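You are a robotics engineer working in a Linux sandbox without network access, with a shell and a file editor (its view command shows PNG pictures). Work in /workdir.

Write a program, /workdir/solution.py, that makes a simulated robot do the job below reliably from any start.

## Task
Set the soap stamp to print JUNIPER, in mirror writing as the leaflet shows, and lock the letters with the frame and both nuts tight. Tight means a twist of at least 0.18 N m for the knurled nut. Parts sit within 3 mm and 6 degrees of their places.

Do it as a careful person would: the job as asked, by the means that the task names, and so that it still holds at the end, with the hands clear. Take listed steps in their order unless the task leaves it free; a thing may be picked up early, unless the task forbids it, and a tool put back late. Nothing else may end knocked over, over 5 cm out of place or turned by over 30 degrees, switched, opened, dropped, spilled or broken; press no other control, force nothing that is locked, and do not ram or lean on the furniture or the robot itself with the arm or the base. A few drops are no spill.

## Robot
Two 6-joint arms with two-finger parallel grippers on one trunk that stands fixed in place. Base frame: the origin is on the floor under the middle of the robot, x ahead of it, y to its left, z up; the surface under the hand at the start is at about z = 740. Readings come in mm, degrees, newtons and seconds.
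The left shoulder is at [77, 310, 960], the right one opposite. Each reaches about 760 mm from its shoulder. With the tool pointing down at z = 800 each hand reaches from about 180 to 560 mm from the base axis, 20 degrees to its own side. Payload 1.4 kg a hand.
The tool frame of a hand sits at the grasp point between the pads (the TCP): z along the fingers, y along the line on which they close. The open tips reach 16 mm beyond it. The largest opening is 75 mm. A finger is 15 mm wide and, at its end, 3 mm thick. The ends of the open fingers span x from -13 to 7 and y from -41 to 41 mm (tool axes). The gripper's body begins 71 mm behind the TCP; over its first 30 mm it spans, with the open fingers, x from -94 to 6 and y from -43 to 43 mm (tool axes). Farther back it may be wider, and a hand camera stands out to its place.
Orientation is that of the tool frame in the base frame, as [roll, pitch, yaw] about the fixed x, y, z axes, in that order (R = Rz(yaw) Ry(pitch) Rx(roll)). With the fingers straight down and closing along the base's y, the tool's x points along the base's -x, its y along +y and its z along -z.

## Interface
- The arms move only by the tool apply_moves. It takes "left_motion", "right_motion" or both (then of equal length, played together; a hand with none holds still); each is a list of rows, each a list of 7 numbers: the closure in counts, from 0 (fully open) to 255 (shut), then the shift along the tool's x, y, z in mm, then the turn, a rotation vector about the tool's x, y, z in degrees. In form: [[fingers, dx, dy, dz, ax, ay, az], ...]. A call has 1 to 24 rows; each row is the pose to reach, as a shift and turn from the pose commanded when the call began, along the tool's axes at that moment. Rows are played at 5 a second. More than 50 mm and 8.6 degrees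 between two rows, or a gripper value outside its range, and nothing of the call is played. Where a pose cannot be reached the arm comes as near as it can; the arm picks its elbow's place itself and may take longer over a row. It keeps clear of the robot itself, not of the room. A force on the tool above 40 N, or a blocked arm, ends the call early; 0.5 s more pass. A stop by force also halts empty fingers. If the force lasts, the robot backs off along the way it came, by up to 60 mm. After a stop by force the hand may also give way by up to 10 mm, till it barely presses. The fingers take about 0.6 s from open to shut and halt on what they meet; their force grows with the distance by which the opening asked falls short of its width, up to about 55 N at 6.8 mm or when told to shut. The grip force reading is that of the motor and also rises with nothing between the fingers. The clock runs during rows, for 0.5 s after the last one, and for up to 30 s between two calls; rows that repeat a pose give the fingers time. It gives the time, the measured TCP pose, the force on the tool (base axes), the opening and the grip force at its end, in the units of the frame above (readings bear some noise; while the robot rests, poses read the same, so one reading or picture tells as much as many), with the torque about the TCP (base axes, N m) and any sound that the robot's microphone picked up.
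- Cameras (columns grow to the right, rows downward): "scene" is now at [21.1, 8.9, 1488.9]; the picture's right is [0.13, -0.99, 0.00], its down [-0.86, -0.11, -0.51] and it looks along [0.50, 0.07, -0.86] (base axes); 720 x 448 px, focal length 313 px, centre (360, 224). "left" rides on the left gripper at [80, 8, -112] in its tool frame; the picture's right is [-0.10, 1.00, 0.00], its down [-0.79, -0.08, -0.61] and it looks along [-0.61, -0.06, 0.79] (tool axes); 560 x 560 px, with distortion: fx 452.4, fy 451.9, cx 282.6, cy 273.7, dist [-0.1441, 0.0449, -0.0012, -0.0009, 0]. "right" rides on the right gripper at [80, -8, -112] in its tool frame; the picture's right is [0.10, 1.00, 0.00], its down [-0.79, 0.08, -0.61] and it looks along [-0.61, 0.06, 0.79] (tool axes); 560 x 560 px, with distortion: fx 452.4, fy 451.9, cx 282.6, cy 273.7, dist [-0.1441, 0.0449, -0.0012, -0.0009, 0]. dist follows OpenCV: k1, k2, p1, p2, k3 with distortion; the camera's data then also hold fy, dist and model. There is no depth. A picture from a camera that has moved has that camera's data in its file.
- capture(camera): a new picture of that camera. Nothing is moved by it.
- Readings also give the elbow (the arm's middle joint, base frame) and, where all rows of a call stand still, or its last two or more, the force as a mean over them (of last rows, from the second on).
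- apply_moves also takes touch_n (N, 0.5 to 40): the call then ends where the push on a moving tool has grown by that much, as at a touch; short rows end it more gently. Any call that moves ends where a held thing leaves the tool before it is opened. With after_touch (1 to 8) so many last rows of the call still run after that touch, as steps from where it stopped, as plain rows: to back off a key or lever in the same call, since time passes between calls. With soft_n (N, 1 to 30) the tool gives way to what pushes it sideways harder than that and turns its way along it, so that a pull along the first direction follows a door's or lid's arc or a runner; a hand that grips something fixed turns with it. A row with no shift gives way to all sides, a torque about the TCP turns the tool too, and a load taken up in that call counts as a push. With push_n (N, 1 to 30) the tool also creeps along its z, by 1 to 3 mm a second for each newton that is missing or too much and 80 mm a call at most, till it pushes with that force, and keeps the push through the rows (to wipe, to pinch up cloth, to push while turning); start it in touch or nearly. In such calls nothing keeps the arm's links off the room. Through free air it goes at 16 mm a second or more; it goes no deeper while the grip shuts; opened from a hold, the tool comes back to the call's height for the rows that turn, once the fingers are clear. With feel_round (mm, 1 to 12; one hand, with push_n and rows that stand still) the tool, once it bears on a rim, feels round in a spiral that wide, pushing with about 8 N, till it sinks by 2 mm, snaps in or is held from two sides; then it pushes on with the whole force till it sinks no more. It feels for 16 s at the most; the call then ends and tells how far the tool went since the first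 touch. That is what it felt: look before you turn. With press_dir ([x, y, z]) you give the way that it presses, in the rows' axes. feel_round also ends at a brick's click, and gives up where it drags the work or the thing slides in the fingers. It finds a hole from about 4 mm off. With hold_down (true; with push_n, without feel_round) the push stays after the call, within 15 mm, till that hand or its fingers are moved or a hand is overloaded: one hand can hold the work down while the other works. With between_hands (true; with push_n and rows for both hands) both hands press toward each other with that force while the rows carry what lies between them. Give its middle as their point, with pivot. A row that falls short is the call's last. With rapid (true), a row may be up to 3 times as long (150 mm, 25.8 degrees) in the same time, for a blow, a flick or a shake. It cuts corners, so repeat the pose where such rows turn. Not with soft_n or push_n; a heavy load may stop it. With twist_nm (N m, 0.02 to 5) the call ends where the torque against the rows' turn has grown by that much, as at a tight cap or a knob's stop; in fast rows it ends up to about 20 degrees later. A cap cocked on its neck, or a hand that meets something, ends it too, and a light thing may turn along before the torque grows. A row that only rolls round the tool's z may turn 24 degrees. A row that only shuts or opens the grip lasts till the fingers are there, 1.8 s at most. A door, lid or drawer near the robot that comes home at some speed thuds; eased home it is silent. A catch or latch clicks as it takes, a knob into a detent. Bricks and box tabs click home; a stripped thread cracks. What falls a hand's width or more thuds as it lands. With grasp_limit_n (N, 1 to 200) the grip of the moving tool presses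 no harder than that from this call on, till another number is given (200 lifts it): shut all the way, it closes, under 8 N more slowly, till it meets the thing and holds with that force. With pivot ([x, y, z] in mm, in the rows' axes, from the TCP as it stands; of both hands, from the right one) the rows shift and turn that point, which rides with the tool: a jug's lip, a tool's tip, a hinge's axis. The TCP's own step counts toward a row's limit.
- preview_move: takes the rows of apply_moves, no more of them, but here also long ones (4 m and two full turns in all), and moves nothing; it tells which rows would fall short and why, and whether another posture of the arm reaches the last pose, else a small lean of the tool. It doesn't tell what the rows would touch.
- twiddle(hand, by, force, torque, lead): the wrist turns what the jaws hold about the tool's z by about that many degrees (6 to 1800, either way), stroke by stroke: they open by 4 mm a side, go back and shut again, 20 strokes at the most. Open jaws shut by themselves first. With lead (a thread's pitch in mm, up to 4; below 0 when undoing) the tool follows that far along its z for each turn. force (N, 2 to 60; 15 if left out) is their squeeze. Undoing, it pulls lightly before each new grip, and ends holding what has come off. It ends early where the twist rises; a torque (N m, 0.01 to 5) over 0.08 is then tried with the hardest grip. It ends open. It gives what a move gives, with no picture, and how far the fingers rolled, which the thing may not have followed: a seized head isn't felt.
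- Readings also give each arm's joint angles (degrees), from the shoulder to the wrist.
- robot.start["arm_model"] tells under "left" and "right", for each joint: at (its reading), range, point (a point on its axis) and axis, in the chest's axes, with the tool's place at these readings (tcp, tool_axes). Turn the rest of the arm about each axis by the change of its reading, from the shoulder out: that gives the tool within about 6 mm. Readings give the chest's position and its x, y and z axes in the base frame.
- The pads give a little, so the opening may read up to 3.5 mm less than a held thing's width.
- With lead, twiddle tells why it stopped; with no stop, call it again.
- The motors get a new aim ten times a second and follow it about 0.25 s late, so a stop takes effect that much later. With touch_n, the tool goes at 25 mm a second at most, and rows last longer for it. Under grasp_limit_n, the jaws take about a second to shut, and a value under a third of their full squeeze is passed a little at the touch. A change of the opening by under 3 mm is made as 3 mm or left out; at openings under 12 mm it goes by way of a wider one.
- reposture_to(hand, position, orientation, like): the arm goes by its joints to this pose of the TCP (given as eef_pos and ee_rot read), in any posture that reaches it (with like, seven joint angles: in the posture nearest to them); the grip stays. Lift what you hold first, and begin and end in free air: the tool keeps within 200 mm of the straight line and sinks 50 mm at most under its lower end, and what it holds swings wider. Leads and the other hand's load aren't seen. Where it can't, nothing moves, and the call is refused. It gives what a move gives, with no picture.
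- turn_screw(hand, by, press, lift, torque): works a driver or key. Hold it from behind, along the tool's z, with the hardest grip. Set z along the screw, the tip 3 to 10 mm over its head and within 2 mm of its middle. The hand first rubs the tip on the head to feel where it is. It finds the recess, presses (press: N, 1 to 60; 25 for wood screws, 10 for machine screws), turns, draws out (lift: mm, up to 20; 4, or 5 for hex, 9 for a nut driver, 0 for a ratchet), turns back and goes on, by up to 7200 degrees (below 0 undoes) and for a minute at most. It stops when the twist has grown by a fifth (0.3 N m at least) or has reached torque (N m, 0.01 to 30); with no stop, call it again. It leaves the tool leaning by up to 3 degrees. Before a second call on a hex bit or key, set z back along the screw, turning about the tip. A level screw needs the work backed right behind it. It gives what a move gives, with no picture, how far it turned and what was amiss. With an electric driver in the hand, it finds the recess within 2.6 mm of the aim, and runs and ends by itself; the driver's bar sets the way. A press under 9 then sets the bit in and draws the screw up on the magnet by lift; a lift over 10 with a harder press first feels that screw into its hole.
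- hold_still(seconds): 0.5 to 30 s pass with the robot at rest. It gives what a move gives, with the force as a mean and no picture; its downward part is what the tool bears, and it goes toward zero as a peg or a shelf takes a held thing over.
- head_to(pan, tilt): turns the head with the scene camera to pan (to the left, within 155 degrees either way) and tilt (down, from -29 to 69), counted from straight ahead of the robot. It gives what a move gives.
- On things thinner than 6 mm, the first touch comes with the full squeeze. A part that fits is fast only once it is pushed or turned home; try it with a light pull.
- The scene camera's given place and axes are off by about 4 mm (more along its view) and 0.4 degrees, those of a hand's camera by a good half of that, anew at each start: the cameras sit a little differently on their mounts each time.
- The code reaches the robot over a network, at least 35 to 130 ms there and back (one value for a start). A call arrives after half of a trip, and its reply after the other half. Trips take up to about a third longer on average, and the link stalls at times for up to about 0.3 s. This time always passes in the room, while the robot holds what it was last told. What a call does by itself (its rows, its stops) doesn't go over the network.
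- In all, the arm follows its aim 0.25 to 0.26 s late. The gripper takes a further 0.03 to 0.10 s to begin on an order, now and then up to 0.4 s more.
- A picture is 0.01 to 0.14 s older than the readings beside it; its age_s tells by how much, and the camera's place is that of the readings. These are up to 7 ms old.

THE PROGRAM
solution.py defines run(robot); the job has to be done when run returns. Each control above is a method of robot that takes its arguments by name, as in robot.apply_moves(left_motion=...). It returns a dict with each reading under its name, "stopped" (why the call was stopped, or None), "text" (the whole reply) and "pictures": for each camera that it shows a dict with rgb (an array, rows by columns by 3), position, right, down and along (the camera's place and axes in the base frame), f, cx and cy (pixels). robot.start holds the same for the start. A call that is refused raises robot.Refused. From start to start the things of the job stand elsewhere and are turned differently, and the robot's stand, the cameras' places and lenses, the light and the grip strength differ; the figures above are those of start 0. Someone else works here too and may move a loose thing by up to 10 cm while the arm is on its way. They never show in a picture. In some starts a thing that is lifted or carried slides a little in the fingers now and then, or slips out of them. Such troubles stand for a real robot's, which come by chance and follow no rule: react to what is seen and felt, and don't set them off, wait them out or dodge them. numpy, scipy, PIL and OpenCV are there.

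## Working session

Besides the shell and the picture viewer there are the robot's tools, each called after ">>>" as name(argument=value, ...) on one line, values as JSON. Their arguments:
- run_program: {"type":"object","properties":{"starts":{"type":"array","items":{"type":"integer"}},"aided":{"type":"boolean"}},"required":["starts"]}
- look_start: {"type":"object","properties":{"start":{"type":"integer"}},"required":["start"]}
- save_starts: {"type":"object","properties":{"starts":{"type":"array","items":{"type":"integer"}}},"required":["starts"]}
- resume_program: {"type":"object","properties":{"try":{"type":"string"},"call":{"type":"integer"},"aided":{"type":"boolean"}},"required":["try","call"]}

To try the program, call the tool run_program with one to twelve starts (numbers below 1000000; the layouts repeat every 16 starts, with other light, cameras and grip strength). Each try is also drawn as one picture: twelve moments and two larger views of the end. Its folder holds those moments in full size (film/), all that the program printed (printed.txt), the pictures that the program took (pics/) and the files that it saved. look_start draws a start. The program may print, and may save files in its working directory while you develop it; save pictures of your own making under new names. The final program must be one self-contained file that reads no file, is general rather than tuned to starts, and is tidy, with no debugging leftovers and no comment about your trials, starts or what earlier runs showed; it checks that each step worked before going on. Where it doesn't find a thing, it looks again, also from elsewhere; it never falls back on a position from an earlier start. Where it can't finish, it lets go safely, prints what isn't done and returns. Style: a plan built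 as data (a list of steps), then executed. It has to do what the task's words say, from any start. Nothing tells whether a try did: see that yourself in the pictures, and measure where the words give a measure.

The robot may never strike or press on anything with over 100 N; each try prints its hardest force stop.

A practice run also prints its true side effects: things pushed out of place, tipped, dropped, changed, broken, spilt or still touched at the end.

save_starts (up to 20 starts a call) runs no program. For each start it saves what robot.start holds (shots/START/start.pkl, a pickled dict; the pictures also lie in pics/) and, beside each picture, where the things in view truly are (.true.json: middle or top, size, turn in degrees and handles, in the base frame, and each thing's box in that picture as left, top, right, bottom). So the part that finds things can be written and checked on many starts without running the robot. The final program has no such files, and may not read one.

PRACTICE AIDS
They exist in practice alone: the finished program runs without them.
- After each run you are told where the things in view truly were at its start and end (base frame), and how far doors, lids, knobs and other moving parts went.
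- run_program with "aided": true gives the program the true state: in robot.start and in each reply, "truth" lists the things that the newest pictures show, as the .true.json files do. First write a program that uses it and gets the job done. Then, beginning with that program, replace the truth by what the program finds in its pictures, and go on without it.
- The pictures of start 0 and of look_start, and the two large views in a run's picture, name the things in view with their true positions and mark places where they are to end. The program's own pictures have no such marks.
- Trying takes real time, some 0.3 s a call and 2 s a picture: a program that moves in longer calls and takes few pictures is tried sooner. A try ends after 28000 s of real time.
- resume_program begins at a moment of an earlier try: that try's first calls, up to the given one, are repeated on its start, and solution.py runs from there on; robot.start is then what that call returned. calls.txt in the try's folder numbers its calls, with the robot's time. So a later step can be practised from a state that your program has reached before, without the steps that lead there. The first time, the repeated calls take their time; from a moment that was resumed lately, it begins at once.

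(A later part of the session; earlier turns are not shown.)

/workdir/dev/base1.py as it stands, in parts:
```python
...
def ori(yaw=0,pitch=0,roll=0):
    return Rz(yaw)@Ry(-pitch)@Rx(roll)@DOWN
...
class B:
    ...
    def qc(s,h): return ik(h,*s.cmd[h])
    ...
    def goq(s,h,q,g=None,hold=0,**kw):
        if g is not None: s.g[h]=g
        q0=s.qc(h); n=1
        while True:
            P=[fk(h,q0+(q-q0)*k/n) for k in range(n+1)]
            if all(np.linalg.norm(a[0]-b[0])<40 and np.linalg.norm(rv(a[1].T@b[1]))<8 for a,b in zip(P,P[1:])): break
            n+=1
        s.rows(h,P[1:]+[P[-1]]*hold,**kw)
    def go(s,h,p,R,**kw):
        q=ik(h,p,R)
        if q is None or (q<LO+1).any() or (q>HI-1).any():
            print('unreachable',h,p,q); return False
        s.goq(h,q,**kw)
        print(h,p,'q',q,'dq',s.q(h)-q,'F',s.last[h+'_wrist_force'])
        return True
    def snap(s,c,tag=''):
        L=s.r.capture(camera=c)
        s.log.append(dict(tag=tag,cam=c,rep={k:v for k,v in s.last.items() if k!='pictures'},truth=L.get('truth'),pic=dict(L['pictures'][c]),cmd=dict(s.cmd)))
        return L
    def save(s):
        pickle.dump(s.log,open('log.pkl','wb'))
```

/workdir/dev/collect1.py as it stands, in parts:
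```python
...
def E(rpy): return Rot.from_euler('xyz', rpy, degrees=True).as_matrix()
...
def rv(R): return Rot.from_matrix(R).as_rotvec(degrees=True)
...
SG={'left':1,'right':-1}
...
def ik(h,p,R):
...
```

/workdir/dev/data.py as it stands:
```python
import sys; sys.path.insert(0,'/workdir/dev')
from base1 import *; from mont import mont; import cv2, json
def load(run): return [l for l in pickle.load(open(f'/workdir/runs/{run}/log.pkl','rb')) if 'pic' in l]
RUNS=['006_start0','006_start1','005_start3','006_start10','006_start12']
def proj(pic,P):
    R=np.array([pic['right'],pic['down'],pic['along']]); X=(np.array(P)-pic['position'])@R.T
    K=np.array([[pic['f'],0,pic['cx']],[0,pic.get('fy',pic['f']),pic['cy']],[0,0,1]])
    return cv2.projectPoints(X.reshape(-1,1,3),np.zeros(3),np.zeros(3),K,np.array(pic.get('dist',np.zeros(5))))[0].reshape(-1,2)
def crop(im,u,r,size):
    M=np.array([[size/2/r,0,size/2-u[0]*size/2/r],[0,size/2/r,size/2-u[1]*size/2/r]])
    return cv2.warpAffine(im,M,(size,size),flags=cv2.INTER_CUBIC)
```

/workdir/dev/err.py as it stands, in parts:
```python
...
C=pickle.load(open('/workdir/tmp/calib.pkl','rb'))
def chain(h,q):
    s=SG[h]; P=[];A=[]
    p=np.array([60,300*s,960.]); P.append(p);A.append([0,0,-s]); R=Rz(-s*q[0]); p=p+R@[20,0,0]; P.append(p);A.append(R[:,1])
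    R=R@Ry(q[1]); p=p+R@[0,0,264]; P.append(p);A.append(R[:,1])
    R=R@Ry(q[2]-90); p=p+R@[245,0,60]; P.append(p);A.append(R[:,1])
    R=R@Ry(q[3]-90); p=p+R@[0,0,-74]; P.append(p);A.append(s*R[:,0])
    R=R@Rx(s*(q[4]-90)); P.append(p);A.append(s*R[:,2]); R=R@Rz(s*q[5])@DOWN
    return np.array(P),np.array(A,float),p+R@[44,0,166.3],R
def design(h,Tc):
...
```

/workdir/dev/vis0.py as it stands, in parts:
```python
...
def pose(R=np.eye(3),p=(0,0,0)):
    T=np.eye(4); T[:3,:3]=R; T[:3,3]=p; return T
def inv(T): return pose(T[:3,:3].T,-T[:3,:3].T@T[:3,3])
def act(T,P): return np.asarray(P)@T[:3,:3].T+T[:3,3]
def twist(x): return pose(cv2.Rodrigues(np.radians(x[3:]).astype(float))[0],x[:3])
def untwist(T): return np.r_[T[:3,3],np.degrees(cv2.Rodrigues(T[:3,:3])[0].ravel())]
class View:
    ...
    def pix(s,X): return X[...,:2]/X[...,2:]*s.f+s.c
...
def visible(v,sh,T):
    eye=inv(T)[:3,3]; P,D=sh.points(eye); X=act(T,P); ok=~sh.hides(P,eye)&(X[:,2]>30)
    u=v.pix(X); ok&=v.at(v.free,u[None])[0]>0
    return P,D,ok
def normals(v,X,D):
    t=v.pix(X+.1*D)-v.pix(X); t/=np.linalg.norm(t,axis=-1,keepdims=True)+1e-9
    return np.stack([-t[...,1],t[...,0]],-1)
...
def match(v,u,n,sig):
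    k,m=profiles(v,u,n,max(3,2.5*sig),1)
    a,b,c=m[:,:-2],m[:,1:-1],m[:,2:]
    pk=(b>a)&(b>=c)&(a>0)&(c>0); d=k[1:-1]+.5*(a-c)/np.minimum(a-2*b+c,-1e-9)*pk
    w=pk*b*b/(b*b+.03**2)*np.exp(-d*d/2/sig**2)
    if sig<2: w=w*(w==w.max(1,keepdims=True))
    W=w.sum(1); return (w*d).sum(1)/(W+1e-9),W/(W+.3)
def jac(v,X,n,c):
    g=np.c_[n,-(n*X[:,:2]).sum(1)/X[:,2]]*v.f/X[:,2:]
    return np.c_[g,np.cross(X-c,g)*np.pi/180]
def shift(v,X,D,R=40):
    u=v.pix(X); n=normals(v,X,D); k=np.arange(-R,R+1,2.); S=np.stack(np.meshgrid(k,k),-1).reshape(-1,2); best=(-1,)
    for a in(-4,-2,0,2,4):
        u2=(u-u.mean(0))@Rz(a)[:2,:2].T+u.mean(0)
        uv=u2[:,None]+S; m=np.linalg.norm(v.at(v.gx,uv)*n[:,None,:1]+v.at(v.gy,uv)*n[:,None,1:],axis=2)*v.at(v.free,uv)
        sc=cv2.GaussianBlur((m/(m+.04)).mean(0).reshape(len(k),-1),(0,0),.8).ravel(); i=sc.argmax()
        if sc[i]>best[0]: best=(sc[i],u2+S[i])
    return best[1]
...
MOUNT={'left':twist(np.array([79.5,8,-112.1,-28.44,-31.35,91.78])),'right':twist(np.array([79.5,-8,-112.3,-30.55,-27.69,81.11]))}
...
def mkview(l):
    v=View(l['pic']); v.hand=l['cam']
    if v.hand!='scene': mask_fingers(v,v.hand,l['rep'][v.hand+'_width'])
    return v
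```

```bash
cd /workdir/dev; cat > err2.py <<'EOF'
from err import *
CM={}
for run in RUNS:
    for i,l in enumerate(load(run)):
        if l['cam']!='scene': CM[run,i]=ik(l['cam'],*l['cmd'][l['cam']])
D={}
for run in RUNS:
  for h in SG:
    rows=[]
    for v in C['views']:
        if v['run']!=run or v['hand']!=h or v['q']<.58: continue
        G,J,Tr=design(h,v['T']); q=ik(h,Tr[:3,3],Tr[:3,:3]); P,A,p,R=chain(h,q); Rc=v['T'][:3,:3]
        tr=lambda a: np.r_[Rc.T@a/np.linalg.norm(a),0,0,0]
        G={k:g[0] for k,g in G.items()}
        G['len']=np.array([tr(P[2]-P[1]),tr(P[3]-P[2]),tr(P[4]-P[3]),tr(A[1]),tr(P[1]-P[0])]).T
        sg=np.sign(CM[run,v['i']]-CM.get((run,v['i']-1),q))
        for j in range(6): G['bl%d'%j]=(J*sg)[:,j:j+1]
        for j in range(4): G['sag%d'%(j+1)]=G['sag'][:,j:j+1]
        del G['sag']
        rows.append((G,J,untwist(inv(v['T'])@v['W']),np.linalg.inv(v['H']+np.eye(6)*1e-4),v))
    D[run,h]=rows
keys=list(rows[0][0])
th={k:.3 for k in keys}; th.update({'n%d'%j:.05 for j in range(6)}); th.update(pix=2,nt=.2,off=1.5,mt=2,bt=3)
def nll(th,out=False):
    tot=0;res=[]
    for (run,h),rows in D.items():
        A=np.array([np.hstack([G[k]*th[k] for k in keys]) for G,*_ in rows]); y=np.array([r[2] for r in rows])
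        nj=np.array([th['n%d'%j] for j in range(6)])
        S=np.array([r[3]*th['pix']**2+(r[1]*nj**2)@r[1].T+np.diag([1,1,1,0,0,0])*th['nt']**2 for r in rows]); W=np.linalg.inv(S)
        H=np.eye(A.shape[2])+np.einsum('nia,nib->ab',A,W@A); x=np.linalg.solve(H,np.einsum('nia,nij,nj->a',A,W,y)); r=y-A@x
        c=np.einsum('ni,nij,nj->n',r,W,r)
        tot+=c.sum()+x@x+np.linalg.slogdet(H)[1]+np.linalg.slogdet(S)[1].sum()
        if out:
            res+=[untwist(MOUNT[h]@twist(a)@inv(MOUNT[h])) for a,b in zip(r,rows) if np.sqrt(np.diag(b[3]))[3:].max()<.1]
            k0=0;s=''
            for k in keys:
                n=rows[0][0][k].shape[1]
                if th[k]>.03: s+=f" {k}{(x[k0:k0+n]*th[k]).round(2)}"
                k0+=n
            print(s.replace('  ',' '),int(c.max()))
    if out: print(np.sqrt(np.mean(np.array(res)**2,0)))
    return tot
best=nll(th)
for f in [3,2,2,1.5,1.5,1.2,1.2]:
    for k in th:
        for m in(f,1/f):
            t={**th,k:th[k]*m}; c=nll(t)
            if c<best: best,th=c,t; break
print(best,{k:round(v,3) for k,v in th.items()}); nll(th,True)
EOF
python3 err2.py
```

```text
-630.6795303175641 {'off': 1.25, 'mt': 2.4, 'mr': 0.2, 'bt': 4.8, 'br': 0.562, 'tr': 0.017, 'wr': 0.1, 'sgn': 0.083, 'gain': 0.017, 'len': 0.9, 'bl0': 0.133, 'bl1': 0.03, 'bl2': 0.008, 'bl3': 0.025, 'bl4': 0.067, 'bl5': 0.031, 'sag1': 0.05, 'sag2': 0.008, 'sag3': 0.72, 'sag4': 0.017, 'n0': 0.044, 'n1': 0.026, 'n2': 0.24, 'n3': 0.056, 'n4': 0.042, 'n5': 0.031, 'pix': 1.2, 'nt': 0.067}
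 off[-0.41 -0.34 0.14 0.71 -1.16 0.94] mt[-1.25 0.59 6.06] mr[-0.15 -0.  -0.01] bt[ 2.01 0.56 -1.77] br[ 0.27 -0.53] wr[-0.12 0.03 0.06] sgn[0.05 0.04] len[ 0.59 0.27 0.26 0.26 -0.07] bl0[-0.15] bl4[-0.07] bl5[-0.04] sag1[0.05] sag3[0.52] 7
 off[ 0.36 0.07 0.22 -1.71 1.22 3.44] mt[-0.04 0.27 1.09] mr[-0.18 -0.27 -0.1 ] bt[-8.39 -0.99 -3.09] br[-0.08 -1.16] wr[ 0.01 -0.02 0.04] sgn[-0.01 0.08] len[ 0.57 0.75 -0.06 -0.24 0.48] bl0[-0.14] bl4[-0.05] bl5[-0.03] sag1[0.04] sag3[0.92] 3
 off[-0.11 -0.48 0.59 0.38 -0.13 -1.08] mt[-1.26 3.18 -0.51] mr[-0.22 -0.3 -0.17] bt[-0.7 -1.71 -5.6 ] br[ 0.1 -1.08] wr[-0.01 -0.  0.01] sgn[0.1 0.01] len[ 1.5  1.51 -0.63 0.23 0.48] bl0[-0.16] bl4[-0.07] bl5[-0.04] sag1[0.07] sag3[0.18] 11
 off[ 0.09 1.37 -0.69 2.54 0.35 0.82] mt[-3.46 0.83 -2.18] mr[-0.08 -0.01 0.08] bt[ 8.43 -1.18 -2.22] br[ 0.07 -0.49] wr[-0.07 -0.01 0.07] sgn[0.1 0.01] len[-0.21 0.45 0.05 -0.53 0.13] bl0[-0.12] bl4[-0.09] bl5[-0.03] sag1[-0.] sag3[0.3] 4
 off[-0.27 0.63 -0.3  1.88 -0.53 -2.35] mt[2.18 1.58 2.44] mr[-0.04 -0.12 -0.06] bt[ 8.99 -0.93 -2.54] br[-0.12 -0.72] wr[-0.07 0.05 -0.02] sgn[0.06 0.08] len[-0.27 -0.97 -0.66 -0.06 -0.83] bl0[-0.14] bl4[-0.05] bl5[-0.03] sag1[0.01] sag3[0.39] 93
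 off[ 0.71 -0.01 -0.27 -0.25 1.4 -0.99] mt[-0.09 -0.66 -1.33] mr[0.22 0.16 0.09] bt[-0.65 -1.58 0.19] br[-0.32 -0.17] wr[-0. 0. 0.] sgn[0.02 0.01] len[ 0.05 -0.08 0.08 -0.07 0.01] bl0[-0.09] bl4[-0.03] bl5[-0.03] sag1[-0.] sag3[0.55] 4
 off[-0.54 0.76 -0.24 1.82 -1.76 -2.01] mt[ 0.47 -1.48 -5.97] mr[0.1 0.07 0.11] bt[ 6.85 1.29 -2.28] br[ 0.17 -1.02] wr[ 0.01 0.01 -0.09] sgn[0.02 0.12] len[ 0.14 0.47 -0.88 0.27 0.2 ] bl0[-0.12] bl4[-0.06] bl5[0.] sag1[0.01] sag3[0.82] 17
 off[ 0.7 -0.08 -0.25 -1.66 1.43 -3.99] mt[-0.44 0.61 1.9 ] mr[-0.15 0.25 0.07] bt[-9.15 2.3 -2.59] br[-0.49 -0.66] wr[ 0.06 -0.11 0.02] sgn[-0.05 0.13] len[ 0.85 0.33 -0.81 -0.66 -0.1 ] bl0[-0.14] bl4[-0.] bl5[-0.02] sag1[0.03] sag3[0.86] 6
 off[ 0.32 -0.24 0.46 -0.63 1.27 -2.28] mt[ 1.89 -1.11 -0.28] mr[-0.29 -0.14 -0.07] bt[-2.77 -3.45 -0.4 ] br[ 0.16 -0.7 ] wr[-0.07 0.02 -0.01] sgn[-0.03 0.06] len[ 0.58 -0.06 0.17 -0.25 0.32] bl0[-0.14] bl4[-0.04] bl5[-0.01] sag1[0.06] sag3[0.86] 6
 off[ 0.66 -0.32 0.79 1.98 2.07 0.41] mt[-1.19 -2.84 -0.94] mr[-0.14 0.18 0.17] bt[10.43 0.8  0.35] br[ 0.09 -0.47] wr[-0.06 0.  0.06] sgn[0.03 0.09] len[ 0.77 0.84 -0.09 -0.09 0.43] bl0[-0.14] bl4[-0.08] bl5[0.] sag1[0.04] sag3[0.71] 9
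[0.87 1.38 1.01 0.25 0.14 0.07]
```

```bash
cd /workdir; cat dev/base1.py > solution.py; cat >> solution.py <<'EOF'
def run(robot):
    b=B(robot); h='left'
    b.goq('right',np.array([-35,5,100,70,90,-20.]))
    for k,(p,R) in enumerate([([480,40,850],ori(90,-25)),([500,40,820],ori(90,-25)),([490,40,815],ori(90,-25)),([440,60,850],ori(0,0)),([460,40,830],ori(0,0))]):
        b.go(h,p,R)
        b.snap(h,f'{k}')
        for dt in [.2,.3,.5,1]:
            t=time.time(); time.sleep(dt); b.snap(h,f'{k}')
        b.last=robot.hold_still(seconds=.5); b.snap(h,f'{k}')
    # touch on the board
    b.go(h,[400,80,790],ori(0,0),g=200,hold=2)
    def show(t): 
        L=b.last; print(t,L['time_s'],L[h+'_eef_pos'],L[h+'_ee_rot'],L[h+'_wrist_force'],L['stopped'])
    for z in [780,774,771,768,765,762,759,756,753,750,760,790]:
        b.rows(h,[(np.array([400,80,z]),ori(0,0))]*3); show(z)
    b.rows(h,[(np.array([400,80,790-3*k]),ori(0,0)) for k in range(1,16)],touch_n=5); show('touch')
    print(b.last['text'][:200])
    b.last=robot.apply_moves(left_motion=[[200,0,0,0,0,0,0]]*3); show('same')
    b.last=robot.apply_moves(left_motion=[[200,0,0,-20,0,0,0]]*3); show('up20')
    b.last=robot.reposture_to(hand=h,position=[400,80,800],orientation=[180,0,180]); show('repost')
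    b.last=robot.apply_moves(left_motion=[[200,0,0,0,0,0,0]]*3); show('same')
    b.save()
EOF
```

```text
(no output)
```

>>> run_program(starts=[0], aided=true)

```text
start 0: the program ran to its end; ended at 52 s after 59 calls; force stops 0; side effects: none; picture: runs/008_start0/film.png
truly, at the start (base frame, mm): type holder middle [528.0, 40.0, 760.0], turned -90.0 degrees; letter j type block middle [332.0, 214.0, 752.0], turned -81.0 degrees; letter u type block middle [369.0, -83.0, 760.0], turned -90.0 degrees; letter n type block middle [439.0, 259.0, 751.0], turned -166.0 degrees; letter i type block middle [478.0, -78.0, 752.0], turned 166.0 degrees; letter p type block middle [409.0, 239.0, 757.0], turned -159.0 degrees; letter e type block middle [403.0, -149.0, 760.0], turned 57.0 degrees; letter r type block middle [374.0, 167.0, 760.0], turned 8.0 degrees; locking frame middle [436.0, 40.0, 759.0], turned -90.0 degrees; knurled nut middle [457.0, 155.0, 758.0], turned -56.0 degrees; knurled nut middle [334.0, 76.0, 750.0], turned 89.0 degrees; gift tray middle [515.0, -320.0, 754.0], turned -90.0 degrees; letter l type block middle [369.0, -1.0, 760.0], turned -90.0 degrees; face cloth middle [461.0, 390.0, 760.0], its own corners [[548.0, 425.0, 772.0], [472.0, 350.0, 742.0], [536.0, 347.0, 747.0], [345.0, 487.0, 750.0]], 28% lying open; type board middle [405.0, 40.0, 747.0], turned -90.0 degrees; letter a type block middle [369.0, 122.0, 760.0], turned -90.0 degrees
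truly, at the end (base frame, mm): type holder middle [528.0, 40.0, 760.0], turned -90.0 degrees; letter j type block middle [332.0, 214.0, 752.0], turned -81.0 degrees; letter u type block middle [369.0, -83.0, 760.0], turned -90.0 degrees; letter n type block middle [439.0, 259.0, 751.0], turned -166.0 degrees; letter i type block middle [478.0, -78.0, 752.0], turned 166.0 degrees; letter p type block middle [409.0, 240.0, 757.0], turned -159.0 degrees; letter e type block middle [403.0, -149.0, 760.0], turned 57.0 degrees; letter r type block middle [374.0, 167.0, 760.0], turned 8.0 degrees; locking frame middle [436.0, 40.0, 759.0], turned -90.0 degrees; knurled nut middle [457.0, 155.0, 758.0], turned -56.0 degrees; knurled nut middle [334.0, 76.0, 750.0], turned 89.0 degrees; letter a type block middle [369.0, 122.0, 760.0], turned -90.0 degrees; type board middle [405.0, 40.0, 747.0], turned -90.0 degrees; letter l type block middle [369.0, -1.0, 760.0], turned -90.0 degrees; leaflet middle [679.0, 46.0, 873.0], turned -90.0 degrees; face cloth middle [461.0, 390.0, 760.0], its own corners [[548.0, 425.0, 772.0], [472.0, 350.0, 742.0], [536.0, 347.0, 747.0], [345.0, 487.0, 750.0]], 28% lying open
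3.41  82.85  44.83  66.54 111.49] dq [-0.11 -1.04  0.95  0.02  0.45 -0.34] F [-7.6, 2.6, 0.4]
left [500, 40, 820] q [ 18.81  50.43  77.4   43.62  66.42 110.59] dq [ 0.21 -0.89  0.93  0.28  0.53  0.34] F [-7.3, 1.4, 0.4]
left [490, 40, 815] q [ 19.21  48.86  81.62  40.8   66.48 111.03] dq [-0.1   0.59 -0.31  0.58  0.45 -0.06] F [4.7, -1.6, -0.7]
left [440, 60, 850] q [29.51 54.87 53.81 71.32 90.   29.51] dq [-0.23 -1.33  1.55 -1.08 -0.3   0.57] F [-1.7, 2.1, 0.0]
left [460, 40, 830] q [30.35 66.63 35.86 77.51 90.   30.35] dq [-0.16 -1.96  2.83 -1.66 -0.35  0.04] F [-8.6, 6.2, -1.1]
left [400, 80, 790] q [29.81 47.5  81.63 50.87 90.   29.81] dq [ 0.1   1.01 -0.24  0.29 -0.37  0.09] F [4.0, -0.9, -0.4]
780 31.9 [398.9, 78.5, 781.3] [-179.8, -0.3, -180.0] [2.9, -2.3, 0.6] None
774 33.1 [401.3, 77.3, 780.1] [-179.5, 0.2, -180.0] [0.3, -0.4, 1.4] None
771 34.3 [402.3, 77.0, 778.9] [-179.3, 0.5, 180.0] [-0.2, 0.5, 2.2] None
768 35.5 [402.5, 77.0, 775.4] [-179.3, 0.5, 180.0] [0.8, -0.7, 2.0] None
765 36.7 [402.3, 76.9, 772.8] [-179.3, 0.5, 180.0] [-0.2, -0.1, 1.4] None
762 37.9 [401.8, 77.1, 769.4] [-179.4, 0.4, 180.0] [0.4, 0.9, 1.1] None
759 39.0 [401.5, 77.1, 767.1] [-179.3, 0.5, 180.0] [-1.0, -0.8, 2.0] None
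756 40.2 [401.7, 77.2, 765.8] [-179.3, 0.6, 180.0] [-0.2, -0.3, 2.1] None
753 41.5 [401.6, 77.0, 765.6] [-179.3, 0.6, 180.0] [-0.9, 1.0, 3.3] None
750 42.7 [401.7, 77.1, 765.4] [-179.3, 0.6, 180.0] [-2.2, 0.0, 6.0] None
760 43.9 [401.6, 77.3, 766.0] [-179.3, 0.5, 180.0] [-1.6, -0.4, 2.6] None
790 45.1 [392.8, 82.6, 777.4] [179.4, -1.8, -180.0] [-0.3, -0.3, -2.0] None
STOP stopped in row 11 (left hand): the force on the tool changed by as much as was asked; the commanded pose now lies on the row's line, as far along as the tool got
touch 47.9 [401.8, 77.1, 768.5] [-179.5, 0.2, -180.0] [0.5, -0.9, -1.4] stopped in row 11 (left hand): the force on the tool changed by as much as was asked; the commanded pose now lies on the row's line, as far along as the tool got
time_s: 47.9
left_eef_pos: [401.8, 77.1, 768.5]
left_ee_rot: [-179.5, 0.2, -180.0]
left_wrist_force: [0.5, -0.9, -1.4]
left_moment: [-0.02, -0.03, -0.01]
left_width: 15.9
left_gripper_force: 0.0
left_
same 49.1 [401.1, 77.8, 768.2] [-179.7, 0.0, -180.0] [0.8, -0.7, -0.5] None
up20 50.3 [394.4, 81.8, 779.0] [179.5, -1.4, 180.0] [-0.4, 0.1, -2.5] None
repost 51.1 [395.5, 80.7, 790.2] [179.7, -1.0, 180.0] [-0.4, -0.2, -1.8] None
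same 52.3 [395.7, 80.6, 790.2] [179.8, -0.9, 180.0] [-0.8, 0.0, -3.1] None
```

```bash
cd /workdir/dev; cat > ../tmp/a.py <<'EOF'
import sys; sys.path.insert(0,'/workdir/dev')
from vis0 import *
C=pickle.load(open('/workdir/tmp/calib.pkl','rb')); MK=dict(holder=holder,frame=frame,board=board,letter=letter,nut=nut)
SH={k:f(C['d']) for k,f in MK.items()}; O=[o for o in C['objs'] if o['run']=='006_start0']
tag=None
for l in load('008_start0'):
        v=mkview(l); X=[];Dd=[]
        for o in O:
            To=inv(v.T)@o['T']; P,D,ok=visible(v,SH[o['k']],To); X.append(act(To,P[ok])); Dd.append(D[ok]@To[:3,:3].T)
        X=np.vstack(X);Dd=np.vstack(Dd)
        u=shift(v,X[::2],Dd[::2]); a=X[::2]/np.linalg.norm(X[::2],axis=1)[:,None]; b=np.c_[(u-v.c)/v.f,np.ones(len(u))]; b/=np.linalg.norm(b,axis=1)[:,None]
        M=pose(Rot.align_vectors(b,a)[0].as_matrix())
        for sig in[6,6,4,4,3,3,2,2,2,1.5,1.5,1.5,1,1,1,1]:
            Y=act(M,X); n=normals(v,Y,Dd@M[:3,:3].T); r,w=match(v,v.pix(Y),n,sig); J=jac(v,Y,n,0)
            M=twist(np.linalg.solve(J.T@(J*w[:,None])+np.eye(6)*.1*sig**2,J.T@(w*r)))@M
        Tr=v.T@inv(MOUNT['left']); Tt=v.T@inv(M)@inv(MOUNT['left'])
        if tag!=l['tag']: tag=l['tag']; p0=np.array(l['rep']['left_eef_pos']); print()
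        print(l['pic']['age_s'],'read',(Tr[:3,3]-p0).round(1),'true',(Tt[:3,3]-p0).round(1),'dr',rv(Tt[:3,:3]@Tr[:3,:3].T).round(2),'%.2f'%w.mean(), (np.array(l['rep']['left_eef_pos'])-p0).round(1))
EOF
python3 ../tmp/a.py
```

```text
0.035 read [0.9 0.2 0.1] true [ 4.6  6.5 -5.1] dr [0.02 1.58 1.11] 0.59 [0. 0. 0.]
0.049 read [1.1 0.4 0.4] true [ 5.   6.2 -4.9] dr [0.08 1.59 1.15] 0.59 [0. 0. 0.]
0.051 read [1.1 0.4 0.4] true [ 5.2  6.4 -4.9] dr [-0.    1.64  1.16] 0.60 [0. 0. 0.]
0.043 read [1.1 0.4 0.5] true [ 5.1  6.2 -4.9] dr [0.11 1.61 1.14] 0.59 [0. 0. 0.]
0.047 read [1.2 0.3 0.5] true [ 5.2  6.2 -4.8] dr [0.05 1.61 1.15] 0.58 [0. 0. 0.]
0.045 read [1.2 0.2 0.5] true [ 5.2  6.3 -4.8] dr [-0.01  1.58  1.16] 0.59 [ 1.3 -0.7  0.9]

0.049 read [-0.2  1.1 -0.1] true [ 2.3  4.9 -5.5] dr [-0.    1.49  0.99] 0.60 [0. 0. 0.]
0.04 read [-0.2  1.1  0. ] true [ 2.   5.5 -5.7] dr [-0.46  1.34  1.08] 0.60 [0. 0. 0.]
0.052 read [-0.2  1.1  0. ] true [ 2.   5.8 -5.8] dr [-0.64  1.3   1.12] 0.60 [0. 0. 0.]
0.054 read [-0.1  1.1  0. ] true [ 2.1  5.7 -5.7] dr [-0.57  1.33  1.12] 0.60 [0. 0. 0.]
0.048 read [0.  1.2 0.1] true [ 2.4  4.8 -5.4] dr [0.15 1.42 0.97] 0.61 [0. 0. 0.]
0.043 read [0.2 1.3 0.1] true [ 2.4  6.  -5.8] dr [-0.69  1.39  1.12] 0.62 [0.3 0.1 0.3]

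0.027 read [-0.   0.9 -0.3] true [ 2.4  6.5 -6.5] dr [-0.48  1.34  1.17] 0.56 [0. 0. 0.]
0.038 read [-0.1  0.9 -0.4] true [ 2.5  6.4 -6.4] dr [-0.34  1.36  1.14] 0.57 [0. 0. 0.]
0.029 read [-0.1  0.9 -0.4] true [ 2.7  4.6 -6.8] dr [-1.02  1.6   1.33] 0.52 [0. 0. 0.]
0.022 read [-0.1  0.9 -0.4] true [ 2.4  6.5 -6.5] dr [-0.43  1.35  1.17] 0.57 [0. 0. 0.]
0.039 read [-0.1  0.9 -0.4] true [ 2.5  5.2 -6. ] dr [0.68 1.43 0.97] 0.57 [0. 0. 0.]
0.037 read [-0.1  0.9 -0.4] true [ 2.4  6.4 -6.5] dr [-0.33  1.33  1.18] 0.56 [-0.2  0.  -0.1]

0.039 read [-0.3  0.7 -0.4] true [ 5.4  1.5 -4.9] dr [-0.34  0.83  1.64] 0.64 [0. 0. 0.]
0.03 read [-0.3  0.7 -0.4] true [ 5.4  1.5 -4.9] dr [-0.33  0.78  1.61] 0.64 [0. 0. 0.]
0.022 read [-0.3  0.7 -0.4] true [ 5.4  1.4 -4.9] dr [-0.32  0.79  1.62] 0.64 [0. 0. 0.]
0.037 read [-0.3  0.7 -0.4] true [ 5.4  1.4 -4.9] dr [-0.32  0.78  1.61] 0.64 [0. 0. 0.]
0.032 read [-0.3  0.6 -0.4] true [ 5.4  1.4 -4.9] dr [-0.34  0.81  1.61] 0.64 [0. 0. 0.]
0.03 read [-0.3  0.6 -0.4] true [ 5.4  1.3 -4.9] dr [-0.34  0.8   1.6 ] 0.64 [-0.1 -0.2 -0.1]

0.046 read [-0.2  0.6 -0.5] true [ 6.1  1.9 -5.2] dr [-0.41  0.78  1.55] 0.65 [0. 0. 0.]
0.024 read [ 0.4  0.2 -0.1] true [ 6.7  1.5 -4.7] dr [-0.39  0.79  1.56] 0.65 [0. 0. 0.]
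0.049 read [0.6 0.1 0.1] true [ 6.7  1.5 -4.7] dr [-0.35  0.82  1.58] 0.64 [0. 0. 0.]
0.041 read [0.6 0.1 0.1] true [ 6.7  1.5 -4.7] dr [-0.35  0.82  1.59] 0.63 [0. 0. 0.]
0.026 read [ 0.6 -0.   0.1] true [ 6.7  1.4 -4.7] dr [-0.34  0.81  1.59] 0.65 [0. 0. 0.]
0.044 read [ 0.6 -0.   0.1] true [ 6.7  1.4 -4.8] dr [-0.38  0.8   1.57] 0.64 [ 1.1 -0.7  0.4]
```

```bash
cd /workdir/dev; cat > ../tmp/a.py <<'EOF'
import sys; sys.path.insert(0,'/workdir/dev')
from err import *
Es=[];Ts=[]
for run in ['004_start0','004_start5','004_start7']:
    for i,l in enumerate(pickle.load(open(f'/workdir/runs/{run}/log.pkl','rb'))):
        if l.get('h')!='left': continue
        r=l['rep']; q=ik('left',r['left_eef_pos'],E(r['left_ee_rot'])); qc=ik('left',*l['cmd']['left'])
        P,A,p,R=chain('left',q); tau=np.cross(A,p-P)@r['left_wrist_force']/1000+A@r['left_moment']
        Es.append(q-qc);Ts.append(tau)
        if run=='004_start0' and 30<i<52: print(q-qc,tau,(np.delete(r['left_joint angles'],2)-q))
Es=np.array(Es);Ts=np.array(Ts)
for j in range(6):
    c=np.polyfit(Es[:,j],Ts[:,j],1); print(j,c,np.std(Ts[:,j]-np.polyval(c,Es[:,j])),np.std(Ts[:,j]))
# lag after large moves
for run in RUNS:
  for h in SG:
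    prev=None; X=[]
    for l in pickle.load(open(f'/workdir/runs/{run}/log.pkl','rb')):
        if l.get('h')!=h: continue
        r=l['rep']; q=ik(h,r[h+'_eef_pos'],E(r[h+'_ee_rot'])); qc=ik(h,*l['cmd'][h])
        if prev is not None and q is not None: X.append([qc-prev,q-qc])
        prev=qc
    X=np.array(X); print(run[4:],h[0],' '.join('%5.2f/%4.2f(%.2f,%.2f)'%(np.median(X[X[:,0,j]>3,1,j]),np.median(X[X[:,0,j]<-3,1,j]),np.std(X[X[:,0,j]>3,1,j]),np.std(X[X[:,0,j]<-3,1,j])) for j in range(6)))
EOF
python3 ../tmp/a.py
```

```text
[ 0.28  0.39  0.34 -0.18  0.52  0.53] [-0.15  0.18  0.23  0.11  0.16 -0.01] [-0.   -0.05 -0.   -0.03 -0.01 -0.01]
[0.23 0.52 0.29 0.06 0.46 0.1 ] [ 0.82  0.46  0.51  0.23 -0.13 -0.03] [ 0.02 -0.1   0.12 -0.12  0.    0.07]
[0.29 0.49 0.51 0.07 0.42 0.37] [ 0.39  0.57  0.9   0.5   0.03 -0.07] [ 0.04 -0.   -0.03  0.02 -0.01 -0.05]
[ 0.35  0.48  0.48 -0.11  0.58  0.46] [ 0.49  0.74  0.11 -0.2   0.06  0.07] [-0.05  0.08 -0.12  0.05 -0.02  0.01]
[0.35 0.63 0.45 0.17 0.71 0.59] [ 0.61  0.53  0.63  0.29  0.   -0.05] [ 0.02  0.01 -0.01  0.03  0.    0.03]
[0.19 0.71 0.37 0.26 0.38 0.17] [ 0.2   0.14  0.5   0.38  0.   -0.06] [-0.04  0.01  0.04 -0.01 -0.02  0.  ]
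[0.22 0.77 0.41 0.38 0.54 0.31] [ 0.29  1.17  0.92  0.28  0.21 -0.01] [ 0.01  0.02  0.08 -0.08 -0.03  0.01]
[0.32 0.7  0.38 0.17 0.7  0.56] [-1.08  0.28 -1.13 -0.98  0.45  0.27] [-0.02  0.06 -0.12  0.07 -0.04 -0.09]
[0.14 0.83 0.43 0.19 0.24 0.11] [-0.93  0.38 -1.21 -1.09  0.38  0.27] [ 0.03  0.01 -0.09  0.1   0.07  0.01]
[0.17 1.   0.27 0.61 0.36 0.16] [ 0.6   0.42  0.4   0.15 -0.02 -0.01] [-0.02 -0.09  0.14 -0.17 -0.    0.01]
[0.23 1.01 0.49 0.28 0.48 0.39] [ 0.2   0.81  0.25 -0.1   0.17  0.06] [-0.01 -0.02 -0.    0.02  0.03 -0.07]
[0.3  1.05 0.59 0.27 0.66 0.52] [ 0.13  0.65  0.29 -0.01  0.12  0.08] [-0.    0.02 -0.03  0.07  0.   -0.05]
[0.22 1.15 0.58 0.1  0.44 0.17] [0.37 1.06 0.79 0.23 0.16 0.04] [-0.04 -0.01  0.05 -0.01 -0.03  0.05]
[ 0.13  1.05  0.6  -0.18  0.2   0.13] [-0.21  0.51  0.07 -0.12  0.22  0.05] [-0.03  0.01 -0.04  0.03  0.06 -0.06]
[ 0.08  1.01  0.41 -0.15  0.03 -0.04] [ 0.26  0.27  0.45  0.26  0.   -0.03] [ 0.05 -0.02 -0.02 -0.05  0.08 -0.04]
[-0.    0.85  0.45 -0.43 -0.1  -0.15] [ 0.43  0.51  0.06 -0.15  0.05  0.04] [ 0.06  0.07 -0.03  0.07  0.06 -0.08]
[ 0.1   0.76  0.3  -0.45 -0.14  0.01] [-0.48  0.24 -1.06 -0.94  0.29  0.15] [-0.03 -0.02  0.04  0.04 -0.05 -0.09]
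[-0.04  0.73  0.28 -0.55 -0.32 -0.26] [-1.03 -0.4  -2.   -1.43  0.28  0.28] [-0.06 -0.06  0.09 -0.11 -0.02  0.03]
[-0.16  0.68  0.27 -0.42 -0.31 -0.18] [ 0.63  0.29  0.65  0.37 -0.13 -0.1 ] [-0.01  0.01 -0.08  0.01  0.02  0.  ]
[-0.01  0.56  0.27 -0.55 -0.47 -0.24] [-1.74 -0.78 -1.94 -1.21  0.36  0.28] [-0.03 -0.04  0.04 -0.01  0.03  0.01]
[-0.1   0.5   0.29 -0.46 -0.47 -0.12] [-0.21  0.14 -0.3  -0.32  0.1   0.04] [-0.02  0.04 -0.05  0.05 -0.02  0.04]
0 [0.2  0.09] 0.4746935571946393 0.476671723141644
1 [0.29 0.12] 0.3764169434080266 0.4160749695270771
2 [0.74 0.1 ] 0.7354179164060846 0.7707644940466286
3 [0.61 0.13] 0.4800271052237224 0.521477572604878
4 [0.09 0.01] 0.13263171736096505 0.1373817583111743
5 [ 0.09 -0.02] 0.12078395442329452 0.12474730429162408
start0 l -0.25/0.17(0.15,0.18) -0.79/0.90(0.18,0.21) -0.55/0.60(0.15,0.30) -0.57/0.56(0.18,0.28) -0.35/0.45(0.14,0.14) -0.35/0.49(0.23,0.15)
start0 r -0.18/0.29(0.08,0.11) -0.60/1.04(0.18,0.28) -0.34/0.47(0.07,0.33) -0.67/0.67(0.31,0.16) -0.35/0.52(0.11,0.06) -0.31/0.37(0.14,0.09)
start1 l -0.24/0.25(0.12,0.09) -0.75/1.05(0.39,0.17) -0.45/0.41(0.30,0.40) -0.63/0.60(0.27,0.34) -0.47/0.39(0.11,0.10) -0.49/0.50(0.10,0.19)
start1 r -0.21/0.28(0.07,0.07) -0.83/1.16(0.24,0.09) -0.39/0.61(0.17,0.38) -0.65/0.46(0.20,0.31) -0.61/0.56(0.08,0.09) -0.44/0.45(0.07,0.14)
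start3 l -0.21/0.39(0.11,0.11) -0.65/1.05(0.26,0.22) -0.50/0.49(0.20,0.50) -0.62/0.67(0.35,0.25) -0.49/0.64(0.09,0.12) -0.48/0.42(0.12,0.10)
start3 r -0.20/0.26(0.17,0.09) -1.14/1.09(0.43,0.31) -0.58/1.23(0.39,0.73) -0.94/0.86(0.57,0.35) -0.56/0.75(0.08,0.12) -0.19/0.47(0.11,0.05)
start10 l -0.03/-0.02(0.18,0.17) -0.56/0.85(0.19,0.26) -0.39/0.78(0.29,0.36) -0.81/0.38(0.27,0.12) -0.56/0.45(0.12,0.11) -0.54/0.33(0.20,0.20)
start10 r -0.20/0.28(0.14,0.10) -0.44/0.77(0.24,0.17) -0.48/0.33(0.30,0.34) -0.62/0.50(0.25,0.34) -0.67/0.80(0.11,0.21) -0.57/0.53(0.17,0.26)
start12 l -0.25/-5.91(4.77,8.92) -0.97/0.15(1.96,3.87) -0.35/0.70(3.97,7.55) -1.42/0.61(4.34,4.92) -0.78/-1.72(2.34,3.24) -0.28/0.75(6.61,7.56)
start12 r -0.12/0.18(0.13,0.10) -0.82/0.98(0.11,0.18) -0.45/0.77(0.18,0.19) -0.66/0.61(0.19,0.18) -0.61/0.57(0.14,0.12) -0.41/0.30(0.17,0.12)
```

```bash
cd /workdir; python3 - <<'EOF'
import pickle
for l in pickle.load(open('runs/006_start12/log.pkl','rb'))+pickle.load(open('runs/002_start0/log.pkl','rb')):
    r=l['rep']
    extra=[k for k in r if not any(w in k for w in['eef','ee_rot','force','moment','width','joint','elbow','chest','head','time','text','stopped','truth','taken'])]
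    if 'h' in l and (extra or r['stopped']): print({k:r[k] for k in extra},r['stopped'],l['cmd']['left'][0], r['left_eef_pos'], r['text'][:300])
EOF
cat dev/base1.py > solution.py; cat >> solution.py <<'EOF'
def run(robot):
    b=B(robot); h='left'; rng=np.random.default_rng(1)
    b.goq('right',np.array([-35,5,100,70,90,-20.]))
    LAG=np.array([.24,.88,.5,.6,.5,.42])
    lag={1:LAG.copy(),-1:LAG.copy()}
    def fine(p,R,tag,hold=0):
        q=b.q(h); qt=ik(h,p,R); d=qt-q; s=np.sign(d); qc=b.qc(h)
        aim=qt+np.where(s>0,lag[1],-lag[-1])
        small=np.abs(d)<[.02,.03,.03,.05,.06,.15]
        aim[small]=(q+(qc-q)*.6)[small]
        b.goq(h,aim,tag=tag,hold=hold)
        q2=b.q(h)
        for j in range(6):
            if not small[j]:
                e=(aim[j]-q2[j])*s[j]
                lag[s[j]][j]+=.6*(e-lag[s[j]][j])
        return (np.array(b.last[h+'_eef_pos'])-p).round(1),round(float(np.linalg.norm(rv(E(b.last[h+'_ee_rot'])@R.T))),1)
    for k in range(10):
        if k%2: p=np.array([rng.uniform(470,530),rng.uniform(10,100),850]);R=ori(90,-25)
        else: p=np.array([rng.uniform(330,450),rng.uniform(100,250),840]);R=ori(rng.uniform(-60,60),rng.uniform(-10,20))
        print(k,*[fine(p,R,'f') for i in range(4)])
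        print('  down',*[fine(p-[0,0,z],R,'d') for z in [10,16,20]])
        p=p-[0,0,20]+[1,1,0]
        print('  side',*[fine(p,R,'s') for i in range(2)])
    b.save()
EOF
```

```text
{'left hand out of reach, approached as far as the arm can': "row 20 (row 20: the arm would meet the robot's body; short by 6.0 mm and 9.0 degrees)"} None [283. 244. 811.] [276.9, 260.2, 811.5] time_s: 35.7
left_eef_pos: [276.9, 260.2, 811.5]
left_ee_rot: [173.3, -15.8, 59.3]
left_wrist_force: [2.1, -0.7, 0.1]
left_moment: [0.0, 0.08, 0.03]
left_width: 40.1
left_gripper_force: 0.2
left_joint angles: [34.0, -0.9, 0.0, 154.2, 20.7, 106.1, -88.5]
left_elbow: [73.1, 291.0, 1223.9]
left hand ou
```

>>> run_program(starts=[9], aided=true)

```text
start 9: the program ran to its end; ended at 96 s after 91 calls; force stops 0; side effects: none; picture: runs/009_start9/film.png
truly, at the start (base frame, mm): type holder middle [635.0, 62.0, 760.0], turned -88.0 degrees; letter j type block middle [432.0, 100.0, 752.0], turned -94.0 degrees; letter u type block middle [579.0, -88.0, 756.0], turned -63.0 degrees; letter n type block middle [514.0, 274.0, 752.0], turned -3.0 degrees; letter i type block middle [452.0, -132.0, 760.0], turned -173.0 degrees; letter p type block middle [469.0, 204.0, 760.0], turned -90.0 degrees; letter e type block middle [563.0, 218.0, 760.0], turned 41.0 degrees; letter r type block middle [424.0, 23.0, 746.0], turned 170.0 degrees; locking frame middle [536.0, 40.0, 759.0], turned -90.0 degrees; knurled nut middle [485.0, 80.0, 758.0], turned -19.0 degrees; knurled nut middle [407.0, -85.0, 750.0], turned -68.0 degrees; letter l type block middle [469.0, -1.0, 760.0], turned -90.0 degrees; type board middle [505.0, 40.0, 747.0], turned -90.0 degrees;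 letter a type block middle [469.0, 122.0, 760.0], turned -90.0 degrees; face cloth middle [561.0, 390.0, 760.0], its own corners [[648.0, 425.0, 772.0], [572.0, 350.0, 742.0], [636.0, 347.0, 747.0], [445.0, 487.0, 750.0]], 28% lying open; gift tray middle [615.0, -320.0, 754.0], turned -90.0 degrees
truly, at the end (base frame, mm): type holder middle [635.0, 62.0, 760.0], turned -88.0 degrees; letter j type block middle [432.0, 100.0, 752.0], turned -94.0 degrees; letter u type block middle [579.0, -88.0, 756.0], turned -63.0 degrees; letter n type block middle [514.0, 274.0, 752.0], turned -3.0 degrees; letter i type block middle [452.0, -132.0, 760.0], turned -173.0 degrees; letter p type block middle [469.0, 204.0, 760.0], turned -90.0 degrees; letter r type block middle [424.0, 23.0, 746.0], turned 170.0 degrees; locking frame middle [536.0, 40.0, 759.0], turned -90.0 degrees; knurled nut middle [485.0, 80.0, 758.0], turned -19.0 degrees; knurled nut middle [407.0, -85.0, 750.0], turned -68.0 degrees; letter a type block middle [469.0, 122.0, 760.0], turned -90.0 degrees; type board middle [505.0, 40.0, 747.0], turned -90.0 degrees; letter l type block middle [469.0, -1.0, 760.0], turned -90.0 degrees; leaflet middle [778.0, 40.0, 873.0], turned -90.0 degrees; face cloth middle [561.0, 390.0, 760.0], its own corners [[648.0, 425.0, 772.0], [572.0, 350.0, 742.0], [636.0, 347.0, 747.0], [445.0, 487.0, 750.0]], 28% lying open; slatted soap dish middle [712.0, 343.0, 749.0], turned -90.0 degrees
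 -0.6]), 0.1)
2 (array([-0.5, -2.4,  1.2]), 0.2) (array([-0.9, -0.5, -0.9]), 0.2) (array([-0.9,  1. , -1.3]), 0.3) (array([ 0.1, -1.1,  1.3]), 0.2)
  down (array([1.5, 0.2, 1.8]), 0.2) (array([ 0.8, -0.1,  1.7]), 0.4) (array([-0.2, -0.1, -1. ]), 0.2)
  side (array([-0.9,  0.1, -0.7]), 0.2) (array([ 0.4, -0.5,  0. ]), 0.2)
3 (array([-1.3,  0.6, -4.6]), 0.6) (array([ 0.1,  0.6, -0.9]), 0.2) (array([ 0.8, -1.5,  2.4]), 0.6) (array([ 0.5, -0.4,  1.5]), 0.4)
  down (array([-0.7, -0.6, -1.3]), 0.1) (array([-0.4,  0.3,  1.2]), 0.1) (array([-0.2, -0.8,  0.3]), 0.1)
  side (array([-0.9, -0.7,  0.4]), 0.1) (array([-0.6, -0.5, -0.4]), 0.1)
4 (array([2.8, 0.7, 3.2]), 0.5) (array([-1.1,  1.2, -0.1]), 0.3) (array([-0.5,  0.2, -2.9]), 0.3) (array([-0.1,  0.9, -1. ]), 0.3)
  down (array([3. , 1. , 0.8]), 0.3) (array([-1.4, -0.1, -1.4]), 0.4) (array([-1.2,  1.3, -1.2]), 0.1)
  side (array([-1.2,  0.5, -0.3]), 0.2) (array([-0.7, -0.7, -0.1]), 0.0)
5 (array([1.7, 0.2, 0.9]), 0.3) (array([ 1.8, -0.1,  2.2]), 0.2) (array([-0.5,  0.7, -2.1]), 0.1) (array([-0.2,  0.4,  0.1]), 0.1)
  down (array([ 1.1, -0.4,  3.1]), 0.3) (array([-1. ,  2.1, -0.9]), 0.4) (array([-1. , -0.1, -0.2]), 0.5)
  side (array([ 0.4, -1.1,  1.7]), 0.4) (array([-0.8,  0.1, -0.1]), 0.3)
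6 (array([ 1.9, -1.4,  0.3]), 0.7) (array([ 0.4, -0.3, -1. ]), 0.2) (array([-2.2, -0.1, -0.3]), 0.5) (array([ 0.5,  0.1, -0.9]), 0.3)
  down (array([ 1.2, -1. ,  0.2]), 0.4) (array([-1.2,  0.3,  0.3]), 0.3) (array([-0. , -0.2,  0.2]), 0.2)
  side (array([ 0.1, -0.4, -0.4]), 0.4) (array([-1.6, -0.5,  0. ]), 0.3)
7 (array([-0.3, -1.8,  1.1]), 0.2) (array([ 0.2, -1.1,  0.2]), 0.2) (array([ 0.6, -1. , -0.1]), 0.2) (array([ 0.4,  0.3, -0.2]), 0.2)
  down (array([ 0.4, -2.2,  3.8]), 0.6) (array([-1.9,  0.9, -2.7]), 0.6) (array([-2.1, -0.3, -1.6]), 0.6)
  side (array([ 0.9, -0.1,  0.3]), 0.4) (array([ 0.4,  0.2, -0.3]), 0.2)
8 (array([-1.1,  0.6, -1.8]), 0.5) (array([ 1. ,  0.8, -0.6]), 0.2) (array([-0.5,  0.8,  0.5]), 0.2) (array([ 0.3, -0. ,  0.2]), 0.2)
  down (array([1.7, 0.4, 1.6]), 0.3) (array([-1.4, -0.5,  0.7]), 0.2) (array([-1.9,  1.5, -0.8]), 0.5)
  side (array([ 0.3,  0.5, -1.4]), 0.2) (array([-0.3,  1.5, -0.9]), 0.3)
9 (array([0.7, 1.7, 0.1]), 0.4) (array([ 0.9,  1. , -0.1]), 0.3) (array([ 0.4, -0.2,  0.5]), 0.2) (array([ 0.8, -0.4,  0.4]), 0.3)
  down (array([-0.4, -0.9,  0. ]), 0.3) (array([-1.8,  0.9, -0.1]), 0.6) (array([-1.6, -0.6, -0.8]), 0.5)
  side (array([ 1.8, -0.4, -0.1]), 0.6) (array([-0.8, -1.4,  0.7]), 0.2)
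```

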